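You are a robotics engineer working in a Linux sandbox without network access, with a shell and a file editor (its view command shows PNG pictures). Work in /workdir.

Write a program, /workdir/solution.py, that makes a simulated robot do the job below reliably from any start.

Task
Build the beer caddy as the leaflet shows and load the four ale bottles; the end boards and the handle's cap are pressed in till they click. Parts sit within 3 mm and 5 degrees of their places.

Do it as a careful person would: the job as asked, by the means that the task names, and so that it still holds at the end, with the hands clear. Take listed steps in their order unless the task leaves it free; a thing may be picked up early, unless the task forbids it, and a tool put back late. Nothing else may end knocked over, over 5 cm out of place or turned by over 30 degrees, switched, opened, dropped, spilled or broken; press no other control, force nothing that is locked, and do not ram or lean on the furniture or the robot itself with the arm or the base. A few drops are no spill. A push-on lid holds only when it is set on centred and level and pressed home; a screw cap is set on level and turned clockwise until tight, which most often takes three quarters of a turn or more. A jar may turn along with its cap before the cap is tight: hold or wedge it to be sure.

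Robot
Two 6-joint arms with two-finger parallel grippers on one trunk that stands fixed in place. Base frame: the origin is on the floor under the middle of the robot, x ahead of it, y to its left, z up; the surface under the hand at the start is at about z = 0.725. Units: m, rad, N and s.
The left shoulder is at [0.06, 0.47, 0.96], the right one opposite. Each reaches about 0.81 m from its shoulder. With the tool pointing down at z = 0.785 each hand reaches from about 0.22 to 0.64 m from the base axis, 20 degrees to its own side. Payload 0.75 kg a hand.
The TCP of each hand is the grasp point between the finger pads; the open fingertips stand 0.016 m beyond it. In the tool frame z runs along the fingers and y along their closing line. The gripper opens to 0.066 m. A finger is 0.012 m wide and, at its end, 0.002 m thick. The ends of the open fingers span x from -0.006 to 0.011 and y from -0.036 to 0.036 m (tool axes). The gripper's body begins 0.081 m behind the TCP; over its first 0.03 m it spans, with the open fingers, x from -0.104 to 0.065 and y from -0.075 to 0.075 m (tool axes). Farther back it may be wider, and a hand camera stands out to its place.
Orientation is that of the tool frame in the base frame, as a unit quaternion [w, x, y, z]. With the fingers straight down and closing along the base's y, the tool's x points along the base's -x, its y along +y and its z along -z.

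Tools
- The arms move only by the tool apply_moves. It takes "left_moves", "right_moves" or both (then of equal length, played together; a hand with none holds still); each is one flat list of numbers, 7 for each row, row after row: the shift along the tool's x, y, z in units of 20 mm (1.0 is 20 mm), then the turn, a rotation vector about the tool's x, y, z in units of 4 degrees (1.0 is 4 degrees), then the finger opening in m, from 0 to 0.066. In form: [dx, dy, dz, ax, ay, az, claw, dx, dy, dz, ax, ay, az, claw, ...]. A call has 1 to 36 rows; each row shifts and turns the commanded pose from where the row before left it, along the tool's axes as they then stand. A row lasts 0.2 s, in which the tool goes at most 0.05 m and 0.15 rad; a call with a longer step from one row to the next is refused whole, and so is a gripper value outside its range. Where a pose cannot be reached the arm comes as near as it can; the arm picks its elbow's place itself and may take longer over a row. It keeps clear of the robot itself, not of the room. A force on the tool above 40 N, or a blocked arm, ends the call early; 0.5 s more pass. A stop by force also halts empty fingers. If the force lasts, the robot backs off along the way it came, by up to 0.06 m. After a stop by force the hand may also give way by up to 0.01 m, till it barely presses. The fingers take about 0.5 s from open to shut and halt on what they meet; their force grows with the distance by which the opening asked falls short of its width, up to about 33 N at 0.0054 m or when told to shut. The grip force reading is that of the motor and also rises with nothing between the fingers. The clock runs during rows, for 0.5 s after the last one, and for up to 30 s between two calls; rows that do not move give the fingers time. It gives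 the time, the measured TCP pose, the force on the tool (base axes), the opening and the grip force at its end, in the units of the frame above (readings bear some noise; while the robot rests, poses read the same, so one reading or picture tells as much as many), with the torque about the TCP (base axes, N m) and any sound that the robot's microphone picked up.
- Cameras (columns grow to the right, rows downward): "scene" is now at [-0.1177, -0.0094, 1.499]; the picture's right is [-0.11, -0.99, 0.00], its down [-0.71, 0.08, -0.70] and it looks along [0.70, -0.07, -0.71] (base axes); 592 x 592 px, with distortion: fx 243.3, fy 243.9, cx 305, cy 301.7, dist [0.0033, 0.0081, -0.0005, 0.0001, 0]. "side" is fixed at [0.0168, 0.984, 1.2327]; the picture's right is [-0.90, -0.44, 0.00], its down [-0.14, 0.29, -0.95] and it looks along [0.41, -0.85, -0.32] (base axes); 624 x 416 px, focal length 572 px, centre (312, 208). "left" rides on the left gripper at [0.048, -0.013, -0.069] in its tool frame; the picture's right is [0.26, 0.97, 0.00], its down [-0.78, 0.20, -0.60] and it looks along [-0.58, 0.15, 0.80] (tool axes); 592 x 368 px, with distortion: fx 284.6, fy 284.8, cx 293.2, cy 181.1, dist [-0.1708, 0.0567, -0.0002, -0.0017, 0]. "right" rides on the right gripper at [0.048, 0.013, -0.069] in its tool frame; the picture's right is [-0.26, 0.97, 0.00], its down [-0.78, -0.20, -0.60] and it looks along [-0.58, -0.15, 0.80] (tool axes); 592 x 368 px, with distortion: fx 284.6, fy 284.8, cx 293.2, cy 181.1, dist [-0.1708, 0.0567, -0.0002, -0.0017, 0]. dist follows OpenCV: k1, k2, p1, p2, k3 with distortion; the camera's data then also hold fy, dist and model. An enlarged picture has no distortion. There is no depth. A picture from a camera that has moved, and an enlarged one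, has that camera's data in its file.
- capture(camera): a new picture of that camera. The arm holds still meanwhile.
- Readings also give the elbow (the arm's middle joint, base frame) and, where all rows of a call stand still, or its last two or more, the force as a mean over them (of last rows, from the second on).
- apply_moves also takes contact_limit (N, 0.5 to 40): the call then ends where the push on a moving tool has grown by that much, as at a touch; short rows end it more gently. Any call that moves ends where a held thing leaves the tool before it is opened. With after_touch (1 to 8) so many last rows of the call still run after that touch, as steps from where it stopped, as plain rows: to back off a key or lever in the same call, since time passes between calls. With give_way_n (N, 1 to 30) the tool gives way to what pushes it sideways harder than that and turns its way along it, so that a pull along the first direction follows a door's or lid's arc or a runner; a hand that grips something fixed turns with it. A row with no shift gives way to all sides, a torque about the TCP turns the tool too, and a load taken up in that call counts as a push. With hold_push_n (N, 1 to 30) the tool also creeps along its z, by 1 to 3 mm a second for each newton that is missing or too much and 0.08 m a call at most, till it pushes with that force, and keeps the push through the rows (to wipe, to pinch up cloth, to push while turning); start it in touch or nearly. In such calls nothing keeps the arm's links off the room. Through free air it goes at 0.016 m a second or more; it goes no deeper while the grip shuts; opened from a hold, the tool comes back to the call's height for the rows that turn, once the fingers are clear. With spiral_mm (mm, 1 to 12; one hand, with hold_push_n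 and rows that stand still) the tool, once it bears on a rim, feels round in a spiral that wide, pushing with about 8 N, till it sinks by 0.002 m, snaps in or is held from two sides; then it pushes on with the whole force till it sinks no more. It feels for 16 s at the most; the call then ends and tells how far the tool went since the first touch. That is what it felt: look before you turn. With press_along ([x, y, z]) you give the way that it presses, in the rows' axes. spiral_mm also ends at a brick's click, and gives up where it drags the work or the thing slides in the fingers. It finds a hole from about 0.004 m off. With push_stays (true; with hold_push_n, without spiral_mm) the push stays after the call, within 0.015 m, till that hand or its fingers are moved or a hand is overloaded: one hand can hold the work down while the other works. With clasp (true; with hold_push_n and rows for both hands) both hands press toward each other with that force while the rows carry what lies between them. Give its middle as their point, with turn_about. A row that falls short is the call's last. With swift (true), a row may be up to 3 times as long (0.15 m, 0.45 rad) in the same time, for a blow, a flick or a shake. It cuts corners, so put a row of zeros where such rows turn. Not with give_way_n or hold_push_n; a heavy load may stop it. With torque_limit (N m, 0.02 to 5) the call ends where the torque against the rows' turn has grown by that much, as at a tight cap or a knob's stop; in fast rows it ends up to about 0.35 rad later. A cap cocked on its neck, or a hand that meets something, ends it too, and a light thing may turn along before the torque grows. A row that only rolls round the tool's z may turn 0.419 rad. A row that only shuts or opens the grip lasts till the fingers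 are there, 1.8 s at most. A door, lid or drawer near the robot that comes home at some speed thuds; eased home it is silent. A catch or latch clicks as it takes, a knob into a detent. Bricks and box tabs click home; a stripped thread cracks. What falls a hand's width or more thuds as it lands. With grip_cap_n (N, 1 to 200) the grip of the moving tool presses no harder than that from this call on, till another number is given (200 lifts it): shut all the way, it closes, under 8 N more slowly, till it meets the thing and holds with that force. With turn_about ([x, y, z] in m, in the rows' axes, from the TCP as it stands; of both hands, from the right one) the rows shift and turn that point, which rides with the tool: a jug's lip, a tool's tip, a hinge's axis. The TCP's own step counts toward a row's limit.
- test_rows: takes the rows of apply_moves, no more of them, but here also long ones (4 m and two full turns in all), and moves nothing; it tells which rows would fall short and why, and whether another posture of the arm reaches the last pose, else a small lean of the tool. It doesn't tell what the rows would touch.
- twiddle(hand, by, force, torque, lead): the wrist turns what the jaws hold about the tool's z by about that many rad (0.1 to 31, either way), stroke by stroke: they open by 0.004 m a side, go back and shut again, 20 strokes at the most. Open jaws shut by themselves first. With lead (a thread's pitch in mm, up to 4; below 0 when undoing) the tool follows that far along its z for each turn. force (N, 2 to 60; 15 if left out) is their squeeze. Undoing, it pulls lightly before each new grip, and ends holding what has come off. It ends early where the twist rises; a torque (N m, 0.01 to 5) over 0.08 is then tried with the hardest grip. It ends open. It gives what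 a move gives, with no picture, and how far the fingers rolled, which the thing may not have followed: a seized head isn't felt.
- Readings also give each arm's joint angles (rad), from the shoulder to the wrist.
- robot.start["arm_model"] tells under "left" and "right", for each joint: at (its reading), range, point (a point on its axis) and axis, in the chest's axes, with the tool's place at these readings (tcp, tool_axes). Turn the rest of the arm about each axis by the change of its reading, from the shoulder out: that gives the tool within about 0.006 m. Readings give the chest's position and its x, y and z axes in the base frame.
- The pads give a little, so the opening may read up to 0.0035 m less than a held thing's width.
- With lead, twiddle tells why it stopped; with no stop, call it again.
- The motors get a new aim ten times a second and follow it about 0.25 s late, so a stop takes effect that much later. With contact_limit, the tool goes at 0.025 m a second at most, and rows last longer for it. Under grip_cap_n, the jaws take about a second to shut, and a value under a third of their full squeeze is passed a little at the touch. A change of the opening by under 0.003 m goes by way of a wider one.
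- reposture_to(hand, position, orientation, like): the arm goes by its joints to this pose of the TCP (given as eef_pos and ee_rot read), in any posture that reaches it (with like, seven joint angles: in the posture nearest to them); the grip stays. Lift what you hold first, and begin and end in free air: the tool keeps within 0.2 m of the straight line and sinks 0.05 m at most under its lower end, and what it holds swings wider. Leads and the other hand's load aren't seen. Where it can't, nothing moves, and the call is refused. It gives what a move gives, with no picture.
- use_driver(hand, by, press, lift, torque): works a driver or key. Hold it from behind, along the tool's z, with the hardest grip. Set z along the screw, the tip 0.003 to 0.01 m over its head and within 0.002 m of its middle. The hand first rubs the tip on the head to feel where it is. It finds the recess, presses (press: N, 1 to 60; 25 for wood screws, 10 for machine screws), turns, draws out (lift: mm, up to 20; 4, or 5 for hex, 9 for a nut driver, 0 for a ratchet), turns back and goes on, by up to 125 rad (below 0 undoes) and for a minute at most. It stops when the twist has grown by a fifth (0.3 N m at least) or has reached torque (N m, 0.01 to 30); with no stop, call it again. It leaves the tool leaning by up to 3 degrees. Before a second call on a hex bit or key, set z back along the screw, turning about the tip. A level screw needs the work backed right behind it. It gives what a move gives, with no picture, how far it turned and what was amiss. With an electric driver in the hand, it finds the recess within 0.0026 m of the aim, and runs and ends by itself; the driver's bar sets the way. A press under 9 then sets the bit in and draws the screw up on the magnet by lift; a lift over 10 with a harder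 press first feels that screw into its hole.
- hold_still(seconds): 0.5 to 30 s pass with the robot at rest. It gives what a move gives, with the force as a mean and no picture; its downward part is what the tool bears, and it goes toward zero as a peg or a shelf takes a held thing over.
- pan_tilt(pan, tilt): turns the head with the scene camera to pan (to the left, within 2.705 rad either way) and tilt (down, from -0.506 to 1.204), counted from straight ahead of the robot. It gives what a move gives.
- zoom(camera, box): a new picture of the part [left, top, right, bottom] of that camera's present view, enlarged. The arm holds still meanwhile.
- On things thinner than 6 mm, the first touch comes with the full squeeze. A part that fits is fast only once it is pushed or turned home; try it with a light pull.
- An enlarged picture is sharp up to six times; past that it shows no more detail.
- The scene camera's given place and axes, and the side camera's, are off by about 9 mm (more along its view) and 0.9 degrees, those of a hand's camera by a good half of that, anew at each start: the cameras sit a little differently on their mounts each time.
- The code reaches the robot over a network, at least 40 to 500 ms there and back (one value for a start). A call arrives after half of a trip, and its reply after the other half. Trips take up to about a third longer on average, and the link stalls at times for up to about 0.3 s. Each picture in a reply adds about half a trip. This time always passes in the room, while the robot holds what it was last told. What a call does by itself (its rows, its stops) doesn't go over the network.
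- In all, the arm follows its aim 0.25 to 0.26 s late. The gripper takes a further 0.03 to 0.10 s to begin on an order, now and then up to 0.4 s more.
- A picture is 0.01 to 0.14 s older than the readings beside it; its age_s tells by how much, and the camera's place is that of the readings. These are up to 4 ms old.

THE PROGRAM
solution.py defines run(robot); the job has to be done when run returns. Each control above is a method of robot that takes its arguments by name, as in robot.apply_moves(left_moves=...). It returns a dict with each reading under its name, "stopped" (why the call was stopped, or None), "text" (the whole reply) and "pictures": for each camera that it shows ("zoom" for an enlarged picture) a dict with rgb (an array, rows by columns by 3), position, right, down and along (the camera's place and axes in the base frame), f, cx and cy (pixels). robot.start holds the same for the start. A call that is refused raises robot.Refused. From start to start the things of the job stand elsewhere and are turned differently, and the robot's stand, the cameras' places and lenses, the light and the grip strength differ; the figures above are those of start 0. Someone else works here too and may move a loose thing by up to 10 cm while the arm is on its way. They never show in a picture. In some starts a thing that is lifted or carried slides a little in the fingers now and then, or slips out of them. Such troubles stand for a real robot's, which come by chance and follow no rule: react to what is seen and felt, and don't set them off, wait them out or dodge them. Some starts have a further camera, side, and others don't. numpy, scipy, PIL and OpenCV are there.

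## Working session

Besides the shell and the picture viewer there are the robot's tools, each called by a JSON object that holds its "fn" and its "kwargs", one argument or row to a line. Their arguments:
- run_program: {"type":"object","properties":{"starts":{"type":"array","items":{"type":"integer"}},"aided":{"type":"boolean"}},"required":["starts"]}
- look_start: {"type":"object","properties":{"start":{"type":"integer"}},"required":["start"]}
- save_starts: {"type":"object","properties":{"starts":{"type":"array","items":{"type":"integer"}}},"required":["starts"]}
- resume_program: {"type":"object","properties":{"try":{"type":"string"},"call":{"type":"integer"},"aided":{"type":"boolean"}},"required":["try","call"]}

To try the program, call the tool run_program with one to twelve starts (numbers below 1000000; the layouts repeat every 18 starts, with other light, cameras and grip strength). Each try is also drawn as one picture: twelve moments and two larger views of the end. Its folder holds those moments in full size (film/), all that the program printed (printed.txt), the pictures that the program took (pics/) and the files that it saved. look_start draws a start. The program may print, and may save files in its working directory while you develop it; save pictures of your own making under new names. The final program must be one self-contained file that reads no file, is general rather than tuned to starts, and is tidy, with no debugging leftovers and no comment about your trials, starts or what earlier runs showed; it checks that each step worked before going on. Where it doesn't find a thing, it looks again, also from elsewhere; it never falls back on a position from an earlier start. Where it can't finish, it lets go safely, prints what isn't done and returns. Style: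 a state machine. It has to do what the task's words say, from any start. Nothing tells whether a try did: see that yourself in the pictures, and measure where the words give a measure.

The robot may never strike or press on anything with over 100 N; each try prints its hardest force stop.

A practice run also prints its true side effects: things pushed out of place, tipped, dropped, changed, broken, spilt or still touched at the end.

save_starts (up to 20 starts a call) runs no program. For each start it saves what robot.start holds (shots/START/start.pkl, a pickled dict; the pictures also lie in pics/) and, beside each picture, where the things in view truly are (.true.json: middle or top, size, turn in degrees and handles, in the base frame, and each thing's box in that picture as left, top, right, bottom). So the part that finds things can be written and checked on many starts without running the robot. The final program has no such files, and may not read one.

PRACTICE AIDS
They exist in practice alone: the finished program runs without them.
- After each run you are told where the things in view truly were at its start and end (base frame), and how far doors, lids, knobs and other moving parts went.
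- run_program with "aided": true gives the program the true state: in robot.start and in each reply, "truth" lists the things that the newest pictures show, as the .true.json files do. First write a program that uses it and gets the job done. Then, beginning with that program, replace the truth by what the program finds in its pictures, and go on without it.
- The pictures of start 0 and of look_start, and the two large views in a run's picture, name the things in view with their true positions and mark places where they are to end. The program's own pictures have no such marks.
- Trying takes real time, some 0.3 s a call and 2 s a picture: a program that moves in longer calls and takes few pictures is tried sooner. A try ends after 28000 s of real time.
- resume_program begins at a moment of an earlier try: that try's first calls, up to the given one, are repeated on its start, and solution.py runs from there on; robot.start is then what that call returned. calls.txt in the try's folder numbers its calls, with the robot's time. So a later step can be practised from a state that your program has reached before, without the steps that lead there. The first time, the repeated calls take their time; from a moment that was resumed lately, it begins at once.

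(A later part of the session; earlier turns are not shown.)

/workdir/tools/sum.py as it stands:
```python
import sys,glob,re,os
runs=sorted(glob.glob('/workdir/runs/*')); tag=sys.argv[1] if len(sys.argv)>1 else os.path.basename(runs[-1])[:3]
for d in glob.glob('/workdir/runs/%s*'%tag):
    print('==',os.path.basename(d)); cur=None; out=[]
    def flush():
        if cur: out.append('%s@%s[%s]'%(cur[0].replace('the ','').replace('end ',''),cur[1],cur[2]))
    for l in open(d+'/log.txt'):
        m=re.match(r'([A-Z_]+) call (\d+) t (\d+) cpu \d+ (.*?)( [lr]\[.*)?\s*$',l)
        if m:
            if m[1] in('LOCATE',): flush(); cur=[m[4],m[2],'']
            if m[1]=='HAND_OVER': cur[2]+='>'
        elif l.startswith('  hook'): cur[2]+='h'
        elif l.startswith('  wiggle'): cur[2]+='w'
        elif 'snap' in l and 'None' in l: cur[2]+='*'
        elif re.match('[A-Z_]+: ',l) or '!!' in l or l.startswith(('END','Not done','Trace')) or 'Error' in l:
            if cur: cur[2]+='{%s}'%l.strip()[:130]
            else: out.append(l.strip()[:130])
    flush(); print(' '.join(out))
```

```bash
cd /workdir; cat src/j_skill.py
```

```text
# ---------------------------------------------------------------- moving one part

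HANDLE_SEAT = pose(rot(np.pi / 2 * X), (0, 0.0905, 0.195))
CAP_ON_HANDLE = shift(0.181 * Z)


class Transfer:
    """Takes one part to its berth; this plain kind sets it down on the bench.

    A depth is the part's distance from its seat along OUT. PROBES are the points that lead the way in.
    """

    OUT, ENTRY, PROBES = Z, [28 * Z, ZERO], [ZERO]
    TOLERANCE, PLAY, CLICKS = 3 * MM, 1, False

    def __init__(self, scene, title, part, host, seat):
        self.scene, self.title, self.part, self.host, self.seat = scene, title, part, host, seat
        self.berth = Berth(host, seat @ SYMMETRIES[part.name], list(np.array(self.entry()) * MM))
        self.grips, self.cost, self.holds, self.cameras = GRIPS[part.name], np.inf, [], []
        self.lead, self.out, self.clicks = np.mean(self.PROBES, 0), np.array(self.OUT), scene.clicks

    def entry(self):
        return self.ENTRY

    @property
    def arm(self):
        return self.scene.holder(self.part)

    def plan(self, ignore=()):
        plan = Planner(self.scene, self.part, self.berth, self.grips, self.lift(), ignore).best()
        if plan:
            self.cost, self.holds, self.seat = plan.cost, plan.holds, plan.seat
        return bool(plan)

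    def is_between_fingers(self, arm):
        return -6 * MM < arm.width - self.grips.width < 4 * MM

    def close_on(self, hold):
        """Goes to the part, makes sure that it is still there and shuts the fingers on it."""
        scene, part, arm = self.scene, self.part, hold.arm
        part.relabel(hold.at)
        expected, ready = part.middle(), hold.grip @ shift(-self.grips.back * Z)
        arm.claw = self.grips.opening
        arm.travel(part.world() @ ready)
        scene.unsettle(part, 1, 0.5)
        if not any(scene.look(camera, part).all() for camera in (arm.camera, *scene.fixed)):
            raise Setback(f"the {part.name} is no longer seen where it was")
        if norm(part.middle() - expected) > 0.015:
            raise Setback(f"the {part.name} has moved")
        arm.settle(part.world() @ ready)
        arm.glide(part.world() @ hold.grip)
        if arm.miss(part.world() @ hold.grip) > 2.5 * MM:
            arm.glide(part.world() @ hold.grip)
        arm.grip(0)
        if not self.is_between_fingers(arm):
            raise Setback(f"the fingers shut to {arm.width / MM:.0f} mm, not on the {part.name}")

    def seize(self, arm):
        self.part.attach(arm.tool)
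        self.part.loosen(spread_of((1.5, 2, 1.5), 2.5), inv(self.part.T))
        arm.held = self.part

    def let_go(self, arm):
        arm.held, arm.thrust = None, np.zeros(6)
        arm.grip(self.grips.opening)

    def grasp(self):
        arm = self.holds[0].arm
        self.scene.other(arm).retire()
        self.close_on(self.holds[0])
        self.seize(arm)
        arm.glide(shift(self.lift()) @ arm.pose_at(arm.aim), pace=0.006)
        self.check_hold()
        self.scene.look(arm.camera, self.part)

    def check_hold(self):
        if not self.is_between_fingers(self.arm):
            raise Setback(f"the {self.part.name} has left the fingers")

    def hand_over(self):
        scene, giver, hold = self.scene, self.arm, self.holds[1]
        giver.travel(giver.bringing(hold.at))
        self.check_hold()
        scene.unsettle(self.part, 2, 2)
        scene.look(giver.camera, self.part)
        if not scene.view(hold.arm, self.part).all():
            raise Setback(f"the {self.part.name} isn't seen in the {giver.side} hand")
        self.close_on(hold)
        self.seize(hold.arm)
        self.let_go(giver)
        giver.back_off(self.grips.back)
        giver.retire()
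        self.check_hold()
        scene.look(hold.arm.camera, self.part)

    def carry(self):
        scene, arm = self.scene, self.arm
        scene.other(arm).retire()
        arm.travel(arm.bringing(self.berth.gate(self.seat)))
        self.check_hold()
        self.enlist(arm)
        scene.unsettle(self.part, 2, 2)

    def enlist(self, *arms):
        """Picks the cameras that watch the fitting."""
        parts, focus = [part for part in (self.host, self.part) if part], apply(self.part.world(), self.lead)
        self.cameras = [arm.camera for arm in arms] + self.scene.witnesses(parts, focus)

    def post_lookout(self):
        """Sends the free hand to where its camera sees the part against the caddy."""
        scene, arm, free = self.scene, self.arm, self.scene.other(self.arm)
        arm.bound_for = [arm.posture(arm.bringing(self.berth.world(self.seat, by))) for by in self.berth.entry]
        try:
            free.claw = OPEN
            focus = apply(self.part.world(), self.lead)
            free.travel(scene.vantage(free, (self.host, self.part), focus, distances=(0.2, 0.45), heights=(10, 70)))
            self.enlist(free, arm)
        finally:
            arm.bound_for = []

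    def watch(self):
        """Measures the held part against the caddy."""
        self.check_hold()
        self.scene.unsettle(self.part, 0.8, 0.8)
        self.scene.unsettle(self.host, 0.5, 0.2)
        seen = np.any([self.scene.look(camera, self.host, self.part) for camera in self.cameras], 0)
        if not seen.all() and self.scene.other(self.arm).camera in self.cameras:
            raise Setback(f"the {self.part.name if seen[0] else 'caddy'} isn't seen where it was")

    def offsets(self):
        """Where the probes are from their seats, in the host's axes."""
        return apply(self.part.seen_from(self.host), self.PROBES) - apply(self.seat, self.PROBES)

    def depth(self):
        return (self.offsets() @ self.out).max()

    def goal(self, depth, aside=ZERO, lean=ZERO):
        """The tool's pose that holds the part at this depth, set aside and leaning about its lead."""
        leaning = turn(lean, apply(self.seat, self.lead)) @ self.seat
        return self.arm.bringing(self.berth.world(leaning, depth * self.out + aside))

    def hover(self, depth, within, aside=ZERO, lean=ZERO):
        """Lines the part up in free air."""
        for _ in range(4):
            self.arm.settle(self.goal(depth, aside, lean))
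            self.watch()
            if np.abs((self.offsets() - depth * self.out - aside) / within).max() < MM:
                break

    def bear(self, depth, force, aside=ZERO, lean=ZERO, drag=ZERO, dwell=2):
        """Rows that take the part to a depth and press it on with force, and sideways with drag."""
        axes, lead = self.berth.axes()[:3, :3], apply(self.part.T, self.lead)
        return self.arm.stroke(self.goal(depth, aside, lean), (ZERO, -force * axes @ self.out), (lead, axes @ drag),
                               pace=0.003 if force else 0.005, dwell=dwell)

    def play(self, *strokes):
        self.scene.play({self.arm: sum(strokes, [])})

    def hook(self, gate, forces, start, end, lean):
        """Sets the part on the rim at depth gate, draws it from start to end so that it drops in, and rights it."""
        (touch, press), way = forces, unit(end - start)
        self.play(self.bear(gate, touch, start, lean), self.bear(gate - MM, touch, end, lean, 0.35 * touch * way))
        self.play(self.bear(gate - MM, (touch + press) / 2, drag=0.25 * touch * way), self.bear(gate - 3 * MM, press))

    def wiggle(self, depth, force, ways, reach):
        """Rows that rub the part to and fro on what stops it."""
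        return sum([self.bear(depth, force, sign * reach * way, drag=0.3 * force * sign * way, dwell=0)
                    for way in ways for sign in (1, -1)], []) + self.bear(depth, force)

    def is_past(self, gate):
        self.watch()
        return self.depth() < gate - 2 * MM

    def rub_in(self, gate, force, ways, attempts):
        """Rubs the part about till it is past a narrow place at depth gate; tells whether it is."""
        for attempt in range(attempts):
            if self.is_past(gate):
                return True
            spin = rot(0.6 * attempt * self.out * (len(ways) > 2))
            self.play(self.wiggle(min(self.depth(), gate + 2 * MM) - 2 * MM, force, np.array(ways) @ spin,
                                  (1 + 0.5 * attempt) * MM))
        return self.is_past(gate)

    def pass_gate(self, gate, force, ways):
        self.play(self.bear(gate - 5 * MM, 0), self.bear(gate - 3 * MM, force / 2))
        if not self.rub_in(gate, force, ways, 6):
            raise Setback(f"the {self.part.name} doesn't go in")

    def has_clicked(self):
        return self.CLICKS and self.scene.clicks > self.clicks

    def press_home(self):
        """Presses harder and harder till there is a click."""
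        for force in (5, 8, 11, 15, 20):
            if not self.has_clicked():
                self.play(self.bear(0, force, dwell=3))
        self.play(self.bear(0, WEIGHTS[self.part.name]))
        if not self.has_clicked():
            raise Setback(f"the {self.part.name} didn't click")

    def fit(self):
        for camera in self.cameras:
            self.scene.look(camera, self.part)
        self.arm.settle(self.goal(0.012))
        self.play(self.bear(0, WEIGHTS[self.part.name] + 0.5))

    def release(self):
        arm = self.arm
        self.part.attach(self.host)
        self.part.loosen(spread_of(1.5, 1.5))
        self.let_go(arm)
        if self.host is None:
            self.part.pin(None, self.seat, spread_of((50, 50, 0.2), (0.05, 0.05, 30)))
        arm.back_off(self.grips.back)
        return arm

    def way_out(self):
        """The shift that takes the part back along its way in; None if it isn't on that way."""
        offset = apply(inv(self.berth.axes()), self.part.middle()) - apply(self.seat, self.part.shape.middle())
        depth, last = offset @ self.out, np.max(np.array(self.berth.entry) @ self.out)
        if depth < last - 0.005 and norm(offset - depth * self.out) < 0.025:
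            return self.berth.axes()[:3, :3] @ self.out * (last - depth)
        return None

    def lift(self):
        return LIFTS[self.part.name] * Z if self.way_out() is None else self.way_out()

    def withdraw(self):
        if self.way_out() is not None:
            self.arm.glide(shift(self.way_out()) @ self.arm.tool.world())

    def stand_clear(self):
        """After a setback, opens and draws back each hand that has shut on nothing."""
        for arm in self.scene.arms:
            if arm.held and not self.is_between_fingers(arm):
                self.part.attach(None)
                self.part.loosen(spread_of(10, 5), shift(self.part.shape.middle()))
                arm.held = None
            if not arm.held and arm.claw <= POKES.opening:
                if not arm.claw:
                    self.let_go(arm)
                arm.claw = self.grips.opening
                arm.back_off(0.04)

    def is_seated(self):
        """A part that is all the way in is held in line by its seat, so only its depth is judged finely."""
        self.part.relabel(self.berth.world(self.seat))
        tilt = twist_of(inv(self.seat) @ self.part.seen_from(self.host))[3:] * self.part.measurable[3:]
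        return (self.depth() < self.TOLERANCE and np.abs(self.offsets()).max() < 12 * MM and norm(tilt) < 8 * DEG
                and self.has_clicked() == self.CLICKS)

    def check(self, arm):
        """Tells from a fresh view whether the part sits in its place."""
        parts, tried = [part for part in (self.host, self.part) if part], []
        for _ in range(3):
            if self.scene.view(arm, *parts, unlike=tried).all() and self.is_seated():
                if self.host:
                    self.part.reset(self.host, self.seat, spread_of(self.PLAY, 0.3))
                return True
            tried.append(arm.q)
        return False


class BoardFitting(Transfer):
    """The slot is barely wider than the board: one edge goes in first and is slid up to the wall."""

    ENTRY, PROBES = [40 * Z, ZERO], [0.04 * X, -0.04 * X]
    PLAY, CLICKS, RIM = 0.3, True, 13 * MM

    def fit(self):
        self.post_lookout()
        self.watch()
        way = Y if self.arm is self.scene.left else -Y
        lean = 6 * DEG * np.cross(Z, way)
        for start, end in ((-2, 0.7), (-2.5, 1.5), (-3, 0), (-2, 2)):
            self.hover(self.RIM + 6 * MM, (1.2, 1.2, 3), start * MM * way, lean)
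            self.hook(self.RIM, (2, 4), start * MM * way, end * MM * way, lean)
            if self.rub_in(self.RIM - 0.5 * MM, 3, [X, Y], 2):
                return self.press_home()
            self.arm.glide(self.goal(self.RIM + 10 * MM))
        raise Setback("the board doesn't go into its slot")


class SlatFitting(Transfer):
    """The slat has to enter the boards' notches, and then its own notches have to take the boards."""

    ENTRY, PROBES = [65 * Z, ZERO], [0.082 * Y, -0.082 * Y]
    TOLERANCE, PLAY = 2 * MM, 0.6

    def fit(self):
        self.post_lookout()
        self.watch()
        self.hover(0.045, (1.2, 1.5, 3))
        self.pass_gate(0.0387, 2.5, [Y, X])
        self.pass_gate(0.0183, 2.5, [X, Y])
        self.pass_gate(0.0035, 3.5, [X, Y])


class Prop:
    """The left hand's shut fingertips behind the handle's head."""

    def __init__(self, scene, handle):
        self.scene, self.arm, self.handle, self.base = scene, scene.left, handle, handle.parent
        berth = Berth(self.base, HANDLE_SEAT @ SYMMETRIES["handle"], [0.04 * Y, ZERO])
        costs = Planner(scene, handle, berth, POKES).strain(self.arm, berth, POKES.poses) + POKES.costs
        if np.isinf(costs.min()):
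            raise Setback("the left hand can't get behind the handle")
        seat, poke = np.unravel_index(costs.argmin(), costs.shape)
        self.touch = berth.seats[seat] @ POKES.poses[poke]
        self.arm.claw = POKES.opening
        self.arm.travel(self.pose(self.proud() + 0.03))
        self.arm.settle(self.pose(self.proud() + 0.012))

    def proud(self):
        return self.handle.T[1, 3] - HANDLE_SEAT[1, 3]

    def pose(self, proud):
        return self.base.world() @ shift(proud * Y) @ self.touch

    def bear(self, force):
        """Rows that hold the head at the board against this force."""
        return self.arm.stroke(self.pose(-MM), (ZERO, -force * self.base.world()[:3, 1]), pace=0.003)

    def push_home(self):
        self.scene.play({self.arm: self.bear(1)})
        self.handle.loosen(spread_of((1, 1, 10), 0.5))
        self.handle.relabel(self.base.world() @ HANDLE_SEAT)
        self.handle.pin(self.base, HANDLE_SEAT, spread_of((1, 1, 2), (0.3, 0.3, 90)))
        self.arm.back_off(POKES.back)


class HandleFitting(Transfer):
    """The rod is threaded through both holes; the last stretch is pushed with the fingertips."""

    OUT, ENTRY, PROBES = Y, [218 * Y, 100 * Y, 8.5 * Y], [0.18 * Z]
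    NEAR_HOLE, FAR_HOLE = 178.1 * MM, 14.1 * MM

    def goal(self, depth, aside=ZERO, lean=ZERO):
        """The rod is set aside by swinging it, since at the far hole it already lies in the near one."""
        return super().goal(depth, aside, lean + np.cross(aside, Y) / 0.158)

    def fit(self):
        self.post_lookout()
        self.watch()
        self.thread(self.NEAR_HOLE, 7 * DEG)
        for depth in (0.13, 0.08):
            self.play(self.bear(depth, 0))
            if not self.is_past(depth + 0.015):
                raise Setback("the handle binds in the first hole")
        self.thread(self.FAR_HOLE, 0)

    def thread(self, gate, tilt):
        """Puts the thin tip into a hole and then hooks in the rod's shoulder, which meets the board at depth gate."""
        trim = ZERO
        for way in (-Z, -Z, X, -Z, -X, Z) * 2:
            lean, start = tilt * np.cross(Y, way), (-1.2 if tilt else -2) * MM * way
            if tilt and self.depth() > gate + 11 * MM:
                self.play(self.bear(gate + 26 * MM, 0, lean=lean))
                self.hover(gate + 24 * MM, (2, 4, 2), lean=lean)
            elif self.depth() > gate + 11 * MM:
                self.play(self.bear(gate + 20 * MM, 0, trim))
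                self.watch()
            else:
                self.play(self.bear(gate + 9 * MM, 0, trim, lean))
            self.play(self.bear(gate + 4 * MM, 0, trim, lean))
            inside = self.is_past(gate + 13 * MM)
            trim = np.clip(trim - 0.5 * self.offsets()[0] * (X + Z), -4 * MM, 4 * MM)
            if inside:
                self.hook(gate, (0.6, 1), trim + start, trim - start, lean)
                if self.is_past(gate):
                    return
                if self.depth() < gate - 0.8 * MM:
                    self.play(self.bear(gate - 5 * MM, 1))
                    if self.is_past(gate):
                        return
        raise Setback("the handle doesn't go through the hole")

    def release(self):
        arm = super().release()
        self.scene.look(arm.camera, self.host, self.part)
        Prop(self.scene, self.part).push_home()
        return arm


class CapFitting(Transfer):
    """The right hand presses the cap on while the left one backs the handle's head."""

    OUT, ENTRY = -Y, [-40 * Y, ZERO]
    TOLERANCE, CLICKS, TIP = 6 * MM, True, 13 * MM
    prop, push = None, 0

    def bear(self, depth, force, *more, **options):
        self.push = force
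        return super().bear(depth, force, *more, **options)

    def play(self, *strokes):
        self.scene.play({self.arm: sum(strokes, []), self.prop.arm: self.prop.bear(self.push)})

    def fit(self):
        for way in (-Z, X, Z, -X):
            lean = -10 * DEG * np.cross(self.out, way)
            self.post_lookout()
            self.watch()
            self.hover(self.TIP + 9 * MM, (1.2, 3, 1.2), -2 * MM * way, lean)
            self.prop = Prop(self.scene, self.scene.named("handle")[0])
            self.enlist(self.arm)
            self.hook(self.TIP, (1, 2), -2 * MM * way, MM * way, lean)
            if self.rub_in(self.TIP - MM, 2, round_about(Y), 1):
                return self.press_home()
            self.play(self.bear(self.TIP + 10 * MM, 0))
            self.prop.push_home()
        raise Setback("the cap doesn't go onto the handle")

    def release(self):
        arm = super().release()
        self.part.reset(self.prop.handle, CAP_ON_HANDLE, spread_of(0.5, 1))
        self.prop.push_home()
        return arm


def round_about(axis):
    return np.array([rot(k * np.pi / 3 * axis) @ X for k in range(3)])


class BottleFitting(Transfer):
    """The bottle comes in over the slat and goes down between it and the handle."""

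    TOLERANCE, RIM = 5 * MM, 14 * MM

    def entry(self):
        return [(40 * np.sign(self.seat[0, 3]), 0, 114), 107 * Z, 50 * Z, ZERO]

    def fit(self):
        self.post_lookout()
        self.watch()
        self.hover(0.112, (3, 3, 4), 14 * MM * np.sign(self.seat[0, 3]) * X)
        self.play(self.bear(0.105, 0))
        self.watch()
        self.pass_gate(0.095, 1, [X])
        self.play(self.bear(self.RIM + 6 * MM, 0))
        self.watch()
        self.pass_gate(self.RIM, 1.5, round_about(Z))
        self.play(self.bear(0, WEIGHTS["bottle"]))
```

```bash
cd /workdir; cat src/f_arm.py src/d_linkage.py
```

```text
# ---------------------------------------------------------------- the arms

class Setback(Exception):
    """A step did not work."""


class Obstacles:
    """Hulls and balls that an arm has to keep clear of."""

    def __init__(self, hulls, balls=()):
        self.hulls = [np.float32(hull) for hull in hulls]
        self.planes = np.vstack(self.hulls)
        self.starts = np.cumsum([0] + [len(hull) for hull in hulls[:-1]])
        self.balls = np.reshape(balls, (-1, 4))

    def gaps(self, balls):
        """The free space round each ball, up to 5 cm."""
        centres, radii = np.float32(balls[..., :3].reshape(-1, 3)), balls[..., 3].ravel()
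        gaps = radii + 0.05
        low, high = centres.min(0), centres.max(0)
        nearest = np.minimum(self.planes[:, :3] * low, self.planes[:, :3] * high).sum(1) + self.planes[:, 3]
        for hull, least in zip(self.hulls, np.maximum.reduceat(nearest, self.starts)):
            if least < 0.09:
                gaps = np.minimum(gaps, (hull[:, :3] @ centres.T + hull[:, 3:]).max(0))
        near = self.balls[((self.balls[:, :3] > low - 0.13) & (self.balls[:, :3] < high + 0.13)).all(1)]
        if len(near):
            gaps = np.minimum(gaps, (cdist(centres, near[:, :3]) - near[:, 3]).min(1))
        return (gaps - radii).reshape(balls.shape[:-1])


class Route:
    """A free way between two postures: random trees grow from both till they meet.

    Near its ends the way may be as tight as the ends are. A heavy load is kept level.
    """

    def __init__(self, arm, ends, obstacles, hand, load):
        self.arm, self.ends, self.obstacles, self.hand = arm, np.array(ends), obstacles, hand
        self.weight, self.random = WEIGHTS[load.name] if load else 0, arm.scene.belief.random
        self.level = self.weight > 1
        self.anchors = arm.balls(self.ends, hand)
        self.tight = np.minimum(obstacles.gaps(self.anchors) - 3 * MM, 6 * MM)
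        self.least_slack, self.margin = min(arm.linkage.slack(self.ends, self.weight).min() - 0.01, 0), 0

    def advance(self, a, b):
        """The free postures at the start of the leg from a to b, and whether that is all of it."""
        fine = self.arm.leg(a, b, 0.018, self.level)
        sound = ((self.arm.linkage.slack(fine, self.weight) > self.least_slack)
                 & (np.abs(np.diff([a, *fine], axis=0)).max(1) < 0.25))
        for first in range(0, len(fine), 12):
            balls = self.arm.balls(fine[first:first + 12], self.hand)
            away = np.linalg.norm(balls[:, None] - self.anchors, axis=3)
            needed = np.minimum((self.tight + 0.12 * away).min(1), self.margin)
            free = sound[first:first + 12] & (self.obstacles.gaps(balls) >= needed).all(1)
            if not free.all():
                return fine[:first + free.argmin()], False
        return fine, True

    def sample(self, tree, scatter):
        """A posture near the tree or near the straight way."""
        random = self.random
        for _ in range(30):
            a, b = self.arm.pose_at(np.array([tree[random.integers(len(tree))][-1], self.ends[random.integers(2)]]))
            T = blend(a, b, random.uniform() ** 2) @ shift(-random.uniform(0, 0.08) * Z * (random.uniform() < 0.3))
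            T[:3, :3] = rot(random.normal(0, 4 * scatter * random.uniform(), 3) * (Z if self.level else 1)) @ T[:3, :3]
            T[:3, 3] += scatter * (random.normal(size=3) * random.uniform() + random.uniform(0, 2) * Z)
            q = self.arm.posture(T)
            if self.arm.linkage.slack(q, self.weight) > 0.03:
                break
        return q

    def extend(self, tree, goal):
        """Grows the tree, a list of ways from its root, toward a posture; tells whether it got there."""
        way = tree[np.argmin(np.square(np.array([way[-1] for way in tree]) - goal) @ [4, 4, 2, 1, 1, 0.5])]
        free, arrived = self.advance(way[-1], goal)
        if arrived or len(free) > 3:
            tree.append(way + [goal if arrived else free[-2]])
        return arrived

    def shortened(self, way):
        corners = [way.pop(0)]
        while way:
            farthest = next((k for k in range(len(way) - 1, 0, -1) if self.advance(corners[-1], way[k])[1]), 0)
            corners.append(way[farthest])
            way = way[farthest + 1:]
        return corners

    def find(self):
        trees = [[self.ends[0]]], [[self.ends[1]]]
        for count in range(1000):
            self.margin = np.interp(count, (60, 300), (0.022, 0.009))
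            tree, other = trees[::(-1) ** count]
            size = len(tree)
            if count == 300:
                for corner in self.arm.last_way:
                    self.extend(tree, corner)
            elif count:
                self.extend(tree, self.sample(tree, np.interp(count, (0, 150), (0.04, 0.14))))
            if (not count or len(tree) > size) and self.extend(other, tree[-1][-1]):
                corners = self.arm.last_way = self.shortened(trees[0][-1] + trees[1][-1][-2::-1])
                pace = np.interp(self.weight, (0, 2, 5), (0.03, 0.02, 0.012))
                legs = [self.arm.leg(a, b, pace, self.level) for a, b in zip(corners, corners[1:])]
                return [*np.vstack(legs), self.ends[1], self.ends[1]]
        return None


class Arm:
    """One arm with its camera. Postures are joint readings; poses are true ones, as believed.

    The joints are soft, so every command leads the wanted posture by what weight, friction and
    the wanted push take away from it.
    """

    PLAY = spread_of(0.6, 0.08)
    STIFFNESS = np.array([50, 260, 240, 60, 95, 25])
    FRICTION = np.array([3.5, 10, 5.5, 3, 3, 5]) * 1e-3
    SHIVER = np.outer([*np.linspace(3.6, 1, 12) * (-1) ** np.arange(12), 0, 0], [3, 13, -10, 4, 5, 6]) * 1e-3

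    def __init__(self, scene, side):
        start, belief = scene.robot.start, scene.belief
        self.scene, self.side, self.held, self.claw = scene, side, None, OPEN
        self.slop, self.bound_for, self.last_way = 0.02, [], []
        self.linkage = Linkage(start["arm_model"][side])
        self.root = shift(self.linkage.shoulder + start["chest position"])
        outward = np.sign(self.root[1, 3])
        self.home = pose(rot(-0.4 * outward * Z) @ rot(2.9 * Y), (0.35, 0.39 * outward, 1.06))
        self.shoulder = Frame(belief, None, self.root, spread_of((6, 4, 2), 0.3))
        self.joints = Joints(belief, self.shoulder, self.linkage, np.array([0.7, 0.7, 0.7, 2.5, 3, 5]) * DEG)
        self.tool = Frame(belief, self.joints, np.eye(4), self.PLAY)
        self.fingers = Part(belief, "fingers", None, self.tool, spread=spread_of(0.5, 0.5))
        self.note(start)
        self.restart(self.root @ self.linkage.tool(self.q + self.droop(self.q)))
        picture = start["pictures"][side]
        self.mount = inv(self.reading) @ lens_pose(picture)
        self.camera = Camera(belief, side, picture, self.tool, self.mount, spread_of(4, 0.4))

    def restart(self, command):
        self.command, self.aim, self.thrust, self.settled = command, self.q, np.zeros(6), 0

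    def note(self, reply):
        w, *axis = reply[self.side + "_ee_rot"]
        self.read(pose(rot(unit(axis) * 2 * np.arctan2(norm(axis), w)), reply[self.side + "_eef_pos"]))
        self.width = reply[self.side + "_gripper_width"]
        self.fingers.shape = finger_shape(round(self.width, 3))

    def read(self, reading):
        self.reading, self.q = reading, self.linkage.solve(inv(self.root) @ reading)
        kept = np.exp(-norm(self.q - self.joints.read))
        self.tool.fade(kept, self.PLAY)
        self.tool.T = blend(np.eye(4), self.tool.T, kept)
        self.joints.read = self.q
        self.joints.correct(0)

    def posture(self, T):
        return self.linkage.solve(inv(self.shoulder.T) @ T @ inv(self.tool.T)) - self.joints.offsets

    def pose_at(self, q):
        return self.shoulder.T @ self.linkage.tool(q + self.joints.offsets) @ self.tool.T

    def bringing(self, T):
        """The tool's pose that brings the held part to T."""
        return T @ inv(self.held.T)

    def hand(self):
        if self.held:
            return np.vstack([hand_balls(self.width), moved(self.held.shape.balls, self.held.T)])
        return hand_balls(self.claw)

    def balls(self, postures, hand):
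        """Balls round the forearm and the hand, for each posture."""
        _, _, elbow, wrist, _, _, tool = self.linkage.links(postures + self.joints.offsets)
        along = np.linspace(0, 1, 9)[:, None]
        forearm = elbow[:, None, :3, 3] * (1 - along) + wrist[:, None, :3, 3] * along
        centres = np.concatenate([forearm, hand[:, :3] @ tool[:, :3, :3].swapaxes(1, 2) + tool[:, None, :3, 3]], 1)
        radii = np.broadcast_to(np.r_[np.full(9, 0.042), hand[:, 3] + self.slop], centres.shape[:2])
        return np.dstack([apply(self.shoulder.T, centres), radii])

    def hulls(self):
        """What the arm hides from a camera."""
        links = self.linkage.links(self.q + self.joints.offsets)
        return (placed(GRIPPER.hulls + self.fingers.shape.hulls, self.shoulder.T @ links[6])
                + placed(FOREARM.hulls, self.shoulder.T @ links[4]))

    def clearance(self, postures, obstacles, hand):
        """The least free space in each posture; negative where the arm can't take it."""
        gaps = np.full(len(postures), -1.0)
        within = np.flatnonzero(self.linkage.slack(postures) > 0)
        for first in range(0, len(within), 60):
            some = within[first:first + 60]
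            gaps[some] = obstacles.gaps(self.balls(postures[some], hand)).min(1)
        return gaps

    def give(self, q, *loads):
        """How far the joints yield to loads, each a link, a point on it and the force that it exerts."""
        frames = np.array(self.linkage.links(q))
        axes, torques = frames[np.arange(6), :3, Linkage.AXES], np.zeros(6)
        for link, point, force in loads:
            levers = apply(frames[link], point) - frames[:link, :3, 3]
            torques[:link] += (axes[:link] * (levers @ skew(force))).sum(1)
        return torques * self.linkage.signs / self.STIFFNESS

    def droop(self, q):
        loads = [(link, ZERO, weight * Z) for link, weight in Linkage.WEIGHTS.items()]
        if self.held:
            loads.append((6, apply(self.held.T, self.held.shape.middle()), WEIGHTS[self.held.name] * Z))
        return self.give(q, *loads)

    def rows(self, postures):
        """The rows that take the command through these postures."""
        rows = []
        for T in self.root @ self.linkage.tool(np.array([q + self.droop(q) for q in postures])):
            step = twist_of(inv(self.command) @ T)
            step /= max(1, norm(step[:3]) / 0.049, norm(step[3:]) / 0.148)
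            rows.append([*step[:3] / 0.02, *step[3:] / (4 * DEG), self.claw])
            self.command = self.command @ nudge(step)
        return rows

    def follow(self, postures):
        self.aim, self.thrust = postures[-1], np.zeros(6)
        self.scene.play({self: self.rows(postures)})

    def leg(self, a, b, pace, straight):
        """Postures from a to b that start and end gently; pace is the tool's way in a row."""
        A, *_, B = stages = self.linkage.tool(np.linspace(a, b, 2 if straight else 6))
        way = sum(max(norm((T - S)[:3, 3]), 0.36 * angle_between(S, T)) for S, T in zip(stages, stages[1:]))
        shares = ramp(max(way / pace, np.abs(a - b).max() / 0.11))
        if not straight:
            return a + np.outer(shares, b - a)
        return self.linkage.solve(np.array([blend(A, B, share) for share in shares]))

    def nearby(self, T):
        """The posture for a pose that is to be reached in a straight line."""
        q = self.posture(T)
        if self.linkage.slack(self.leg(self.aim, q, 0.01, True)).min() < -0.095 or np.abs(q - self.aim).max() > 3:
            raise Setback(f"the {self.side} arm can't reach")
        return q

    def stroke(self, T, *pushes, pace=0.005, dwell=2):
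        """Rows for a slow straight move to T that builds up pushes, each a point of the tool and a force."""
        q = self.nearby(T)
        thrust = self.give(q, *[(6, point, force) for point, force in pushes])
        path = self.leg(self.aim + self.thrust, q + thrust, pace, True)
        path += self.FRICTION * np.tanh((q + thrust - self.q) / 0.004)
        self.aim, self.thrust = q, thrust
        return self.rows([*path] + [path[-1]] * dwell + [q + thrust] * bool(dwell))

    def glide(self, T, *pushes, pace=0.005):
        self.scene.play({self: self.stroke(T, *pushes, pace=pace)})

    def settle(self, T):
        """Brings the tool to rest at T in free air; a dying shiver frees the joints from their friction."""
        for _ in range(3):
            q = self.nearby(T)
            self.follow([*self.leg(self.aim, q, 0.012, True), *(q + self.SHIVER)])
            self.settled += 1
            shown = self.root @ self.linkage.tool(self.q + self.droop(self.q))
            self.command = blend(self.command, shown, max(1 / self.settled, 0.4))
            if self.miss(T) < 2 * MM:
                break

    def miss(self, T):
        return norm(twist_of(inv(T) @ self.tool.world()) * [1, 1, 1, 0.1, 0.1, 0.1])

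    def grip(self, opening):
        self.claw = opening
        self.scene.play({self: self.rows([self.aim + self.thrust] * 5)})

    def travel(self, T):
        postures = Route(self, (self.aim, self.posture(T)), self.scene.obstacles(self), self.hand(), self.held).find()
        if postures is None:
            raise Setback(f"the {self.side} arm has no free way")
        self.follow(postures)

    def back_off(self, by):
        self.glide(self.pose_at(self.aim) @ shift(-by * Z), pace=0.008)

    def retire(self):
        if not self.held and self.miss(self.home) > 0.05:
            self.travel(self.home)


# ---------------------------------------------------------------- the arm's linkage

class Linkage:
    """Kinematics of one arm from its shoulder, for one or many postures at a time."""

    AXES = (2, 1, 1, 2, 1, 2)
    WEIGHTS = {2: 6.2, 3: 5.9, 6: 2.1}
    STRENGTH = 9.55

    def __init__(self, model):
        at, limits, points, axes = (np.delete(model[key], 2, 0) for key in ("at", "range", "point", "axis"))
        upper, fore, hand = points[2] - points[1], points[4] - points[2], model["tcp"] - points[4]
        self.shoulder = points[1]
        self.lengths = (0, norm(upper), norm(fore), 0, 0, norm(hand))
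        self.signs = np.where(np.array(self.AXES) == 2, axes[0][2], 1)
        bend = np.arctan2(upper @ np.cross(axes[1], Z), upper[2]) - at[1]
        self.bends = np.array([0, bend, -bend, 0, 0, 0])
        self.low, self.high = limits[:, 0] + 0.08, limits[:, 1] - 0.08
        self.high[1], self.low[2], self.low[4] = limits[1, 1], bend + 0.18, 0.2

    def links(self, q):
        angles = q * self.signs + self.bends
        frames = [np.eye(4)]
        for joint, (axis, length) in enumerate(zip(self.AXES, self.lengths)):
            a, b = (axis + 1) % 3, (axis + 2) % 3
            hinge = np.zeros(angles.shape[:-1] + (4, 4)) + np.eye(4)
            hinge[..., a, a] = hinge[..., b, b] = np.cos(angles[..., joint])
            hinge[..., b, a] = np.sin(angles[..., joint])
            hinge[..., a, b] = -hinge[..., b, a]
            hinge[..., :3, 3] = length * hinge[..., :3, 2]
            frames.append(frames[-1] @ hinge)
        return frames

    def tool(self, q):
        return self.links(q)[-1]

    def jacobian(self, q):
        """The tool's twist, in its own frame, for a turn of each joint."""
        frames = self.links(q)
        back = inv(frames[-1])
        return np.array([adjoint(back @ T)[:, 3 + axis] for T, axis in zip(frames, self.AXES)]).T * self.signs

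    def solve(self, T):
        """The posture for a tool pose; beyond the reach the elbow comes out straight."""
        _, upper, fore, _, _, hand = self.lengths
        x, y, z = np.moveaxis(T[..., :3, 3] - hand * T[..., :3, 2], -1, 0)
        cosine = (x * x + y * y + z * z - upper ** 2 - fore ** 2) / (2 * upper * fore)
        elbow = np.arccos(np.clip(cosine, -1, 1))
        lift = np.arctan2(np.hypot(x, y), z) - np.arctan2(fore * np.sin(elbow), upper + fore * np.cos(elbow))
        angles = np.stack([np.arctan2(y, x), lift, elbow, 0 * x, 0 * x, 0 * x], -1)
        forearm = self.tool((angles - self.bends) * self.signs)
        R = np.swapaxes(forearm[..., :3, :3], -1, -2) @ T[..., :3, :3]
        angles[..., 3] = np.arctan2(R[..., 1, 2], R[..., 0, 2])
        angles[..., 4] = np.arccos(np.clip(R[..., 2, 2], -1, 1))
        angles[..., 5] = np.arctan2(R[..., 2, 1], -R[..., 2, 0])
        return (angles - self.bends) * self.signs

    def slack(self, q, weight=0):
        """How far a posture keeps from the joints' limits and from the most that the shoulder can lift."""
        upper, fore = q[..., 1] + self.bends[1], q[..., 1] + q[..., 2]
        hand = np.cos(q[..., 4]) * np.sin(fore) + np.sin(q[..., 4]) * np.cos(q[..., 3]) * np.cos(fore)
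        reaches = np.cumsum(np.stack([np.sin(upper), np.sin(fore), hand], -1) * np.take(self.lengths, (1, 2, 5)), -1)
        torque = reaches @ [*self.WEIGHTS.values()] + weight * reaches[..., 2]
        return np.minimum(np.minimum(q - self.low, self.high - q).min(-1), (self.STRENGTH - torque) / 3)
```

```bash
cd /workdir; python3 tools/sum.py 040 | cut -c1-1500; sed -n '/^def hand_balls/,$p' src/b_shapes.py | head -60; grep -n "brink\|TRUNK\|ROOM\|SHELF\|ANYWHERE" src/b_shapes.py
```

```text
== 040_start52
FIND_PARTS: a brink isn't found FIND_PARTS: a brink isn't found FIND_PARTS: a brink isn't found FIND_PARTS: a brink isn't found FIND_PARTS: a brink isn't found FIND_PARTS: a brink isn't found FIND_PARTS: a brink isn't found FIND_PARTS: a brink isn't found Not done: the right end board, the left end board, the back slat, the front slat, the handle, the handle's cap, the back left bott END DONE call 256 t 662 cpu 33 finished 0
== 040_start63
FIND_PARTS: a brink isn't found FIND_PARTS: a brink isn't found FIND_PARTS: a brink isn't found FIND_PARTS: a brink isn't found FIND_PARTS: a brink isn't found FIND_PARTS: a brink isn't found FIND_PARTS: a brink isn't found FIND_PARTS: a brink isn't found Not done: the right end board, the left end board, the back slat, the front slat, the handle, the handle's cap, the back left bott END DONE call 258 t 537 cpu 30 finished 0
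== 040_start51
FIND_PARTS: a brink isn't found FIND_PARTS: a brink isn't found CHOOSE: there is no place to put the bottle aside CHOOSE: there is no place to put the bottle aside CHOOSE: there is no place to put the bottle aside CHOOSE: there is no place to put the bottle aside CHOOSE: there is no place to put the bottle aside CHOOSE: there is no place to put the bottle aside Not done: the right end board, the left end board, the back slat, the front slat, the handle, the handle's cap, the back left bott END DONE call 119 t 233 cpu 1954 finished 0
== 040_start65
FIND_PARTS: a brink isn't found FIND_PARTS: a brink isn't found FIND_PARTS: a brink isn't found aside bottle@160[{CHECK: the bottle doesn't sit in its place}{!! call 188 t 414.4 None {'the right wrist leant on something, up to 11 N': ''}}{!! call 211 t 479.2 stopped in row 6 (right hand): the force on the tool passed its limit at 49 N (the readings are from after the}{CHECK: stopped in row 6 (right hand): the force on the tool passed its limit at 49 N (the readings are from after the stop); the c}{CHECK: the bottle doesn't sit in its place}{!! call 260 t 620.7 stopped in row 36 (right hand): the force on the tool passed its limit at 40 N (the readings are from after th}{CHECK: stopped in row 36 (right hand): the force on the tool passed its limit at 40 N (the readings are from after the stop); the }{!! call 261 t 622.8 stopped in row 7 (right hand): the force on the tool passed its limit at 40 N (the readings are from after the}{RECOVER: stopped in row 7 (right hand): the force on the tool passed its limit at 40 N (the readings are from after the stop); the}{Not done: the right end board, the left end board, the back slat, the front slat, the handle, the handle's cap, the back left bott}{END DONE call 261 t 623 cpu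 31 finished 0}]
== 040_start40
FIND_PARTS: a brink isn't found FIND_PARTS: a brink isn't found FIND_PARTS: a brink isn't found FIND_PARTS: a brink isn't found FIND_PARTS: a brink isn't found FIND_PARTS: a brink isn't found FIND_PARTS: a brink isn't found FIND_PARTS: a brink isn't found Not done: the right end board, the left end board, the back slat, the front slat, the handle, the handle's cap, the back left bott END DONE call 251 t 582 cpu 30 finished 0
== 040_start56
base@51[{!! call 62 t 137.8 stopped in row 6 (right hand): the held thing left the tool; the commanded pose is now the measured one {'stopp}{CARRY: stopped in row 6 (right hand): the held thing left the tool; the commanded pose is now the measured one}{CHECK: the base doesn't sit in its place}{!! call 102 t 244.8 stopped in row 6 (right hand): the held thing left the tool; the commanded pose is now the measured one {'stop}{CARRY: stopped in row 6 (right hand): the held thing left the tool; the commanded pose is now the measured one}{CHECK: the base doesn't sit in its place}] right board@154[>h*] left board@207[h*] back slat@239[{PLAN: there is no way to move the slat}{PLAN: there is no way to move the slat}{PLAN: there is no way to move the slat}{PLAN: there is no way to move the slat}{PLAN: there is no way to move the slat}{PLAN: there is no way to move the slat}{PLAN: there is no way to move the slat}{PLAN: there is no way to move the slat}{Not done: the back slat, the front slat, the handle, the handle's cap, the back left bottle, the back right bottle, the front left}{END DONE call 283 t 768 cpu 29 finished 3}]
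== 040_start44
base@52[{!! call 67 t 126.1 stopped in row 4 (right hand): the held thing left the tool; the commanded pose is now the measured one {'stopp}{CARRY: stopped in row 4 (right hand): the held thing left the tool; the commanded pose is now the measured one}{!! call 82 t 161.5 stopped in row 6 (right hand): the held thing left the tool; the commanded pose is now the measured one {'stopp}{CARRY: stopped in row 6 (right hand): the held thing left the tool; the commanded pose is now the measured one}] right board@105[>h*] left board@165[{!! call 169 t 366.1 stopped in row 22 (left hand): the force on the tool passed its limit at 44 N (the readings are from after the}{GRASP: stopped in row 22 (left hand): the force on the tool passed its limit at 44 N (the readings are from after the stop); the c}{!! call 179 t 396.1 stopped in row 3 (left hand): the force on the tool passed its limit at 41 N (the readings are from after the }{GRASP: stopped in row 3 (left hand): the force on the tool passed its limit at 41 N (the readings are from after the stop); the co}{!! call 188 t 425.6 stopped in row 18 (left hand): the force on the tool passed its limit at 48 N (the readings are from after the}{GRASP: stopped in row 18 (left hand): the force on the tool passed its limit at 48 N (the readings are from after the stop); the c}{!! call 195 t 456.8 stopped in row 18 (left hand): the force on the tool passed its limit at 50 N (the readings are from after the}{GRASP: stopped in row 18 (left hand): the
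== 040_start50
FIND_PARTS: the left arm has no place to look from aside cap@57[] base@80[{GRASP: the base is no longer seen where it was}] right board@112[>h*] left board@168[hwwh*] back slat@237[>w] front slat@310[w] handle@372[hhh] handle's cap@442[{!! call 462 t 1055.5 None {'the right wrist leant on something, up to 5 N': ''}}{!! call 466 t 1061.2 None {'the right wrist leant on something, up to 5 N': ''}}{!! call 470 t 1067.4 None {'the right wrist leant on something, up to 5 N': ''}}h*{!! call 487 t 1117.1 None {'heard': 'crash'}}] back left bottle@488[{PLAN: there is no way to move the bottle}{PLAN: there is no way to move the bottle}{PLAN: there is no way to move the bottle}{PLAN: there is no way to move the bottle}{PLAN: there is no way to move the bottle}{PLAN: there is no way to move the bottle}{PLAN: there is no way to move the bottle}{PLAN: there is no way to move the bottle}{Not done: the back left bottle, the back right bottle, the front left bottle, the front right bottle}{END DONE call 520 t 1418 cpu 11975 finished 7}]
def hand_balls(opening):
    return np.vstack([GRIPPER.balls, finger_shape(round(opening, 3)).balls])


def block_shape(xs, ys, zs):
    shape = Shape()
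    shape.box(xs, ys, zs)
    return shape


def room_shape():
    """The bench and what stands round the kit, from the bench's front edge before the rack."""
    shape = Shape()
    shape.box((0, 700), (-1200, 800), (-100, 0))
    shape.slab([(322, 0), (700, 0), (700, 215), (490, 215), (322, 8)], X, Z, 1200)
    shape.solid(SHELF.corners / MM)
    shape.box((350, 700), (-1200, 800), (330, 460))
    shape.box((45, 330), (130, 800), (0, 47))
    shape.box((0, 330), (-1200, -580), (0, 60))
    shape.box((215, 330), (-1200, -595), (0, 132))
    return shape


def brink_shape():
    """A stretch of the bench's front edge; its balls fill the air before it, where nothing can stand."""
    shape = block_shape((0, 20), (-200, 200), (-20, 0))
    shape.line((0, -200, 0), (0, 200, 0), Z)
    for x in (-30, -150):
        shape.beads((x, -700, 10), (x, 700, 10), 20)
    return shape


def kit_shapes(dims):
    d = type("D", (), dims)
    return dict(brink=brink_shape(), base=base_shape(d), board=board_shape(d), slat=slat_shape(d), rack=rack_shape(d),
                handle=handle_shape(d), cap=cap_shape(d), bottle=bottle_shape(d))


SHAPES = kit_shapes(DIM)
WEIGHTS = dict(base=4.5, board=1.8, slat=0.4, handle=0.4, cap=0.1, bottle=5.0)
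SYMMETRIES = dict(brink=turns(1), base=turns(2), board=turns(2), slat=turns(2), rack=turns(1),
                  handle=turns(24), cap=turns(24), bottle=turns(24))
GRIPPER = gripper_shape()
SHELF = block_shape((338, 700), (-1200, 800), (280, 330))
ROOM = room_shape()
ANYWHERE = block_shape((0, 700), (-1200, 800), (0, 220))
TRUNK = block_shape((-300, 175), (-700, 700), (0, 835))
FOREARM = block_shape((-32, 32), (-36, 36), (-330, 20))


def hidden(hulls, eye, points):
    """Which points lie behind one of the hulls, as seen from eye."""
    planes = np.vstack(hulls)
    starts = np.cumsum([0] + [len(hull) for hull in hulls[:-1]])
    slope = planes[:, :3] @ (points - eye).T
    slope[np.abs(slope) < 1e-12] = 1e-12
    cut = -(planes[:, :3] @ eye + planes[:, 3] + 0.6 * MM)[:, None] / slope
    enter = np.maximum.reduceat(np.where(slope < 0, cut, 0), starts)
    leave = np.minimum.reduceat(np.where(slope > 0, cut, 1), starts)
    return ((enter < leave) & (enter < 1) & (leave > 0)).any(0)
267:    shape.solid(SHELF.corners / MM)
275:def brink_shape():
286:    return dict(brink=brink_shape(), base=base_shape(d), board=board_shape(d), slat=slat_shape(d), rack=rack_shape(d),
292:SYMMETRIES = dict(brink=turns(1), base=turns(2), board=turns(2), slat=turns(2), rack=turns(1),
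295:SHELF = block_shape((338, 700), (-1200, 800), (280, 330))
296:ROOM = room_shape()
297:ANYWHERE = block_shape((0, 700), (-1200, 800), (0, 220))
298:TRUNK = block_shape((-300, 175), (-700, 700), (0, 835))
```

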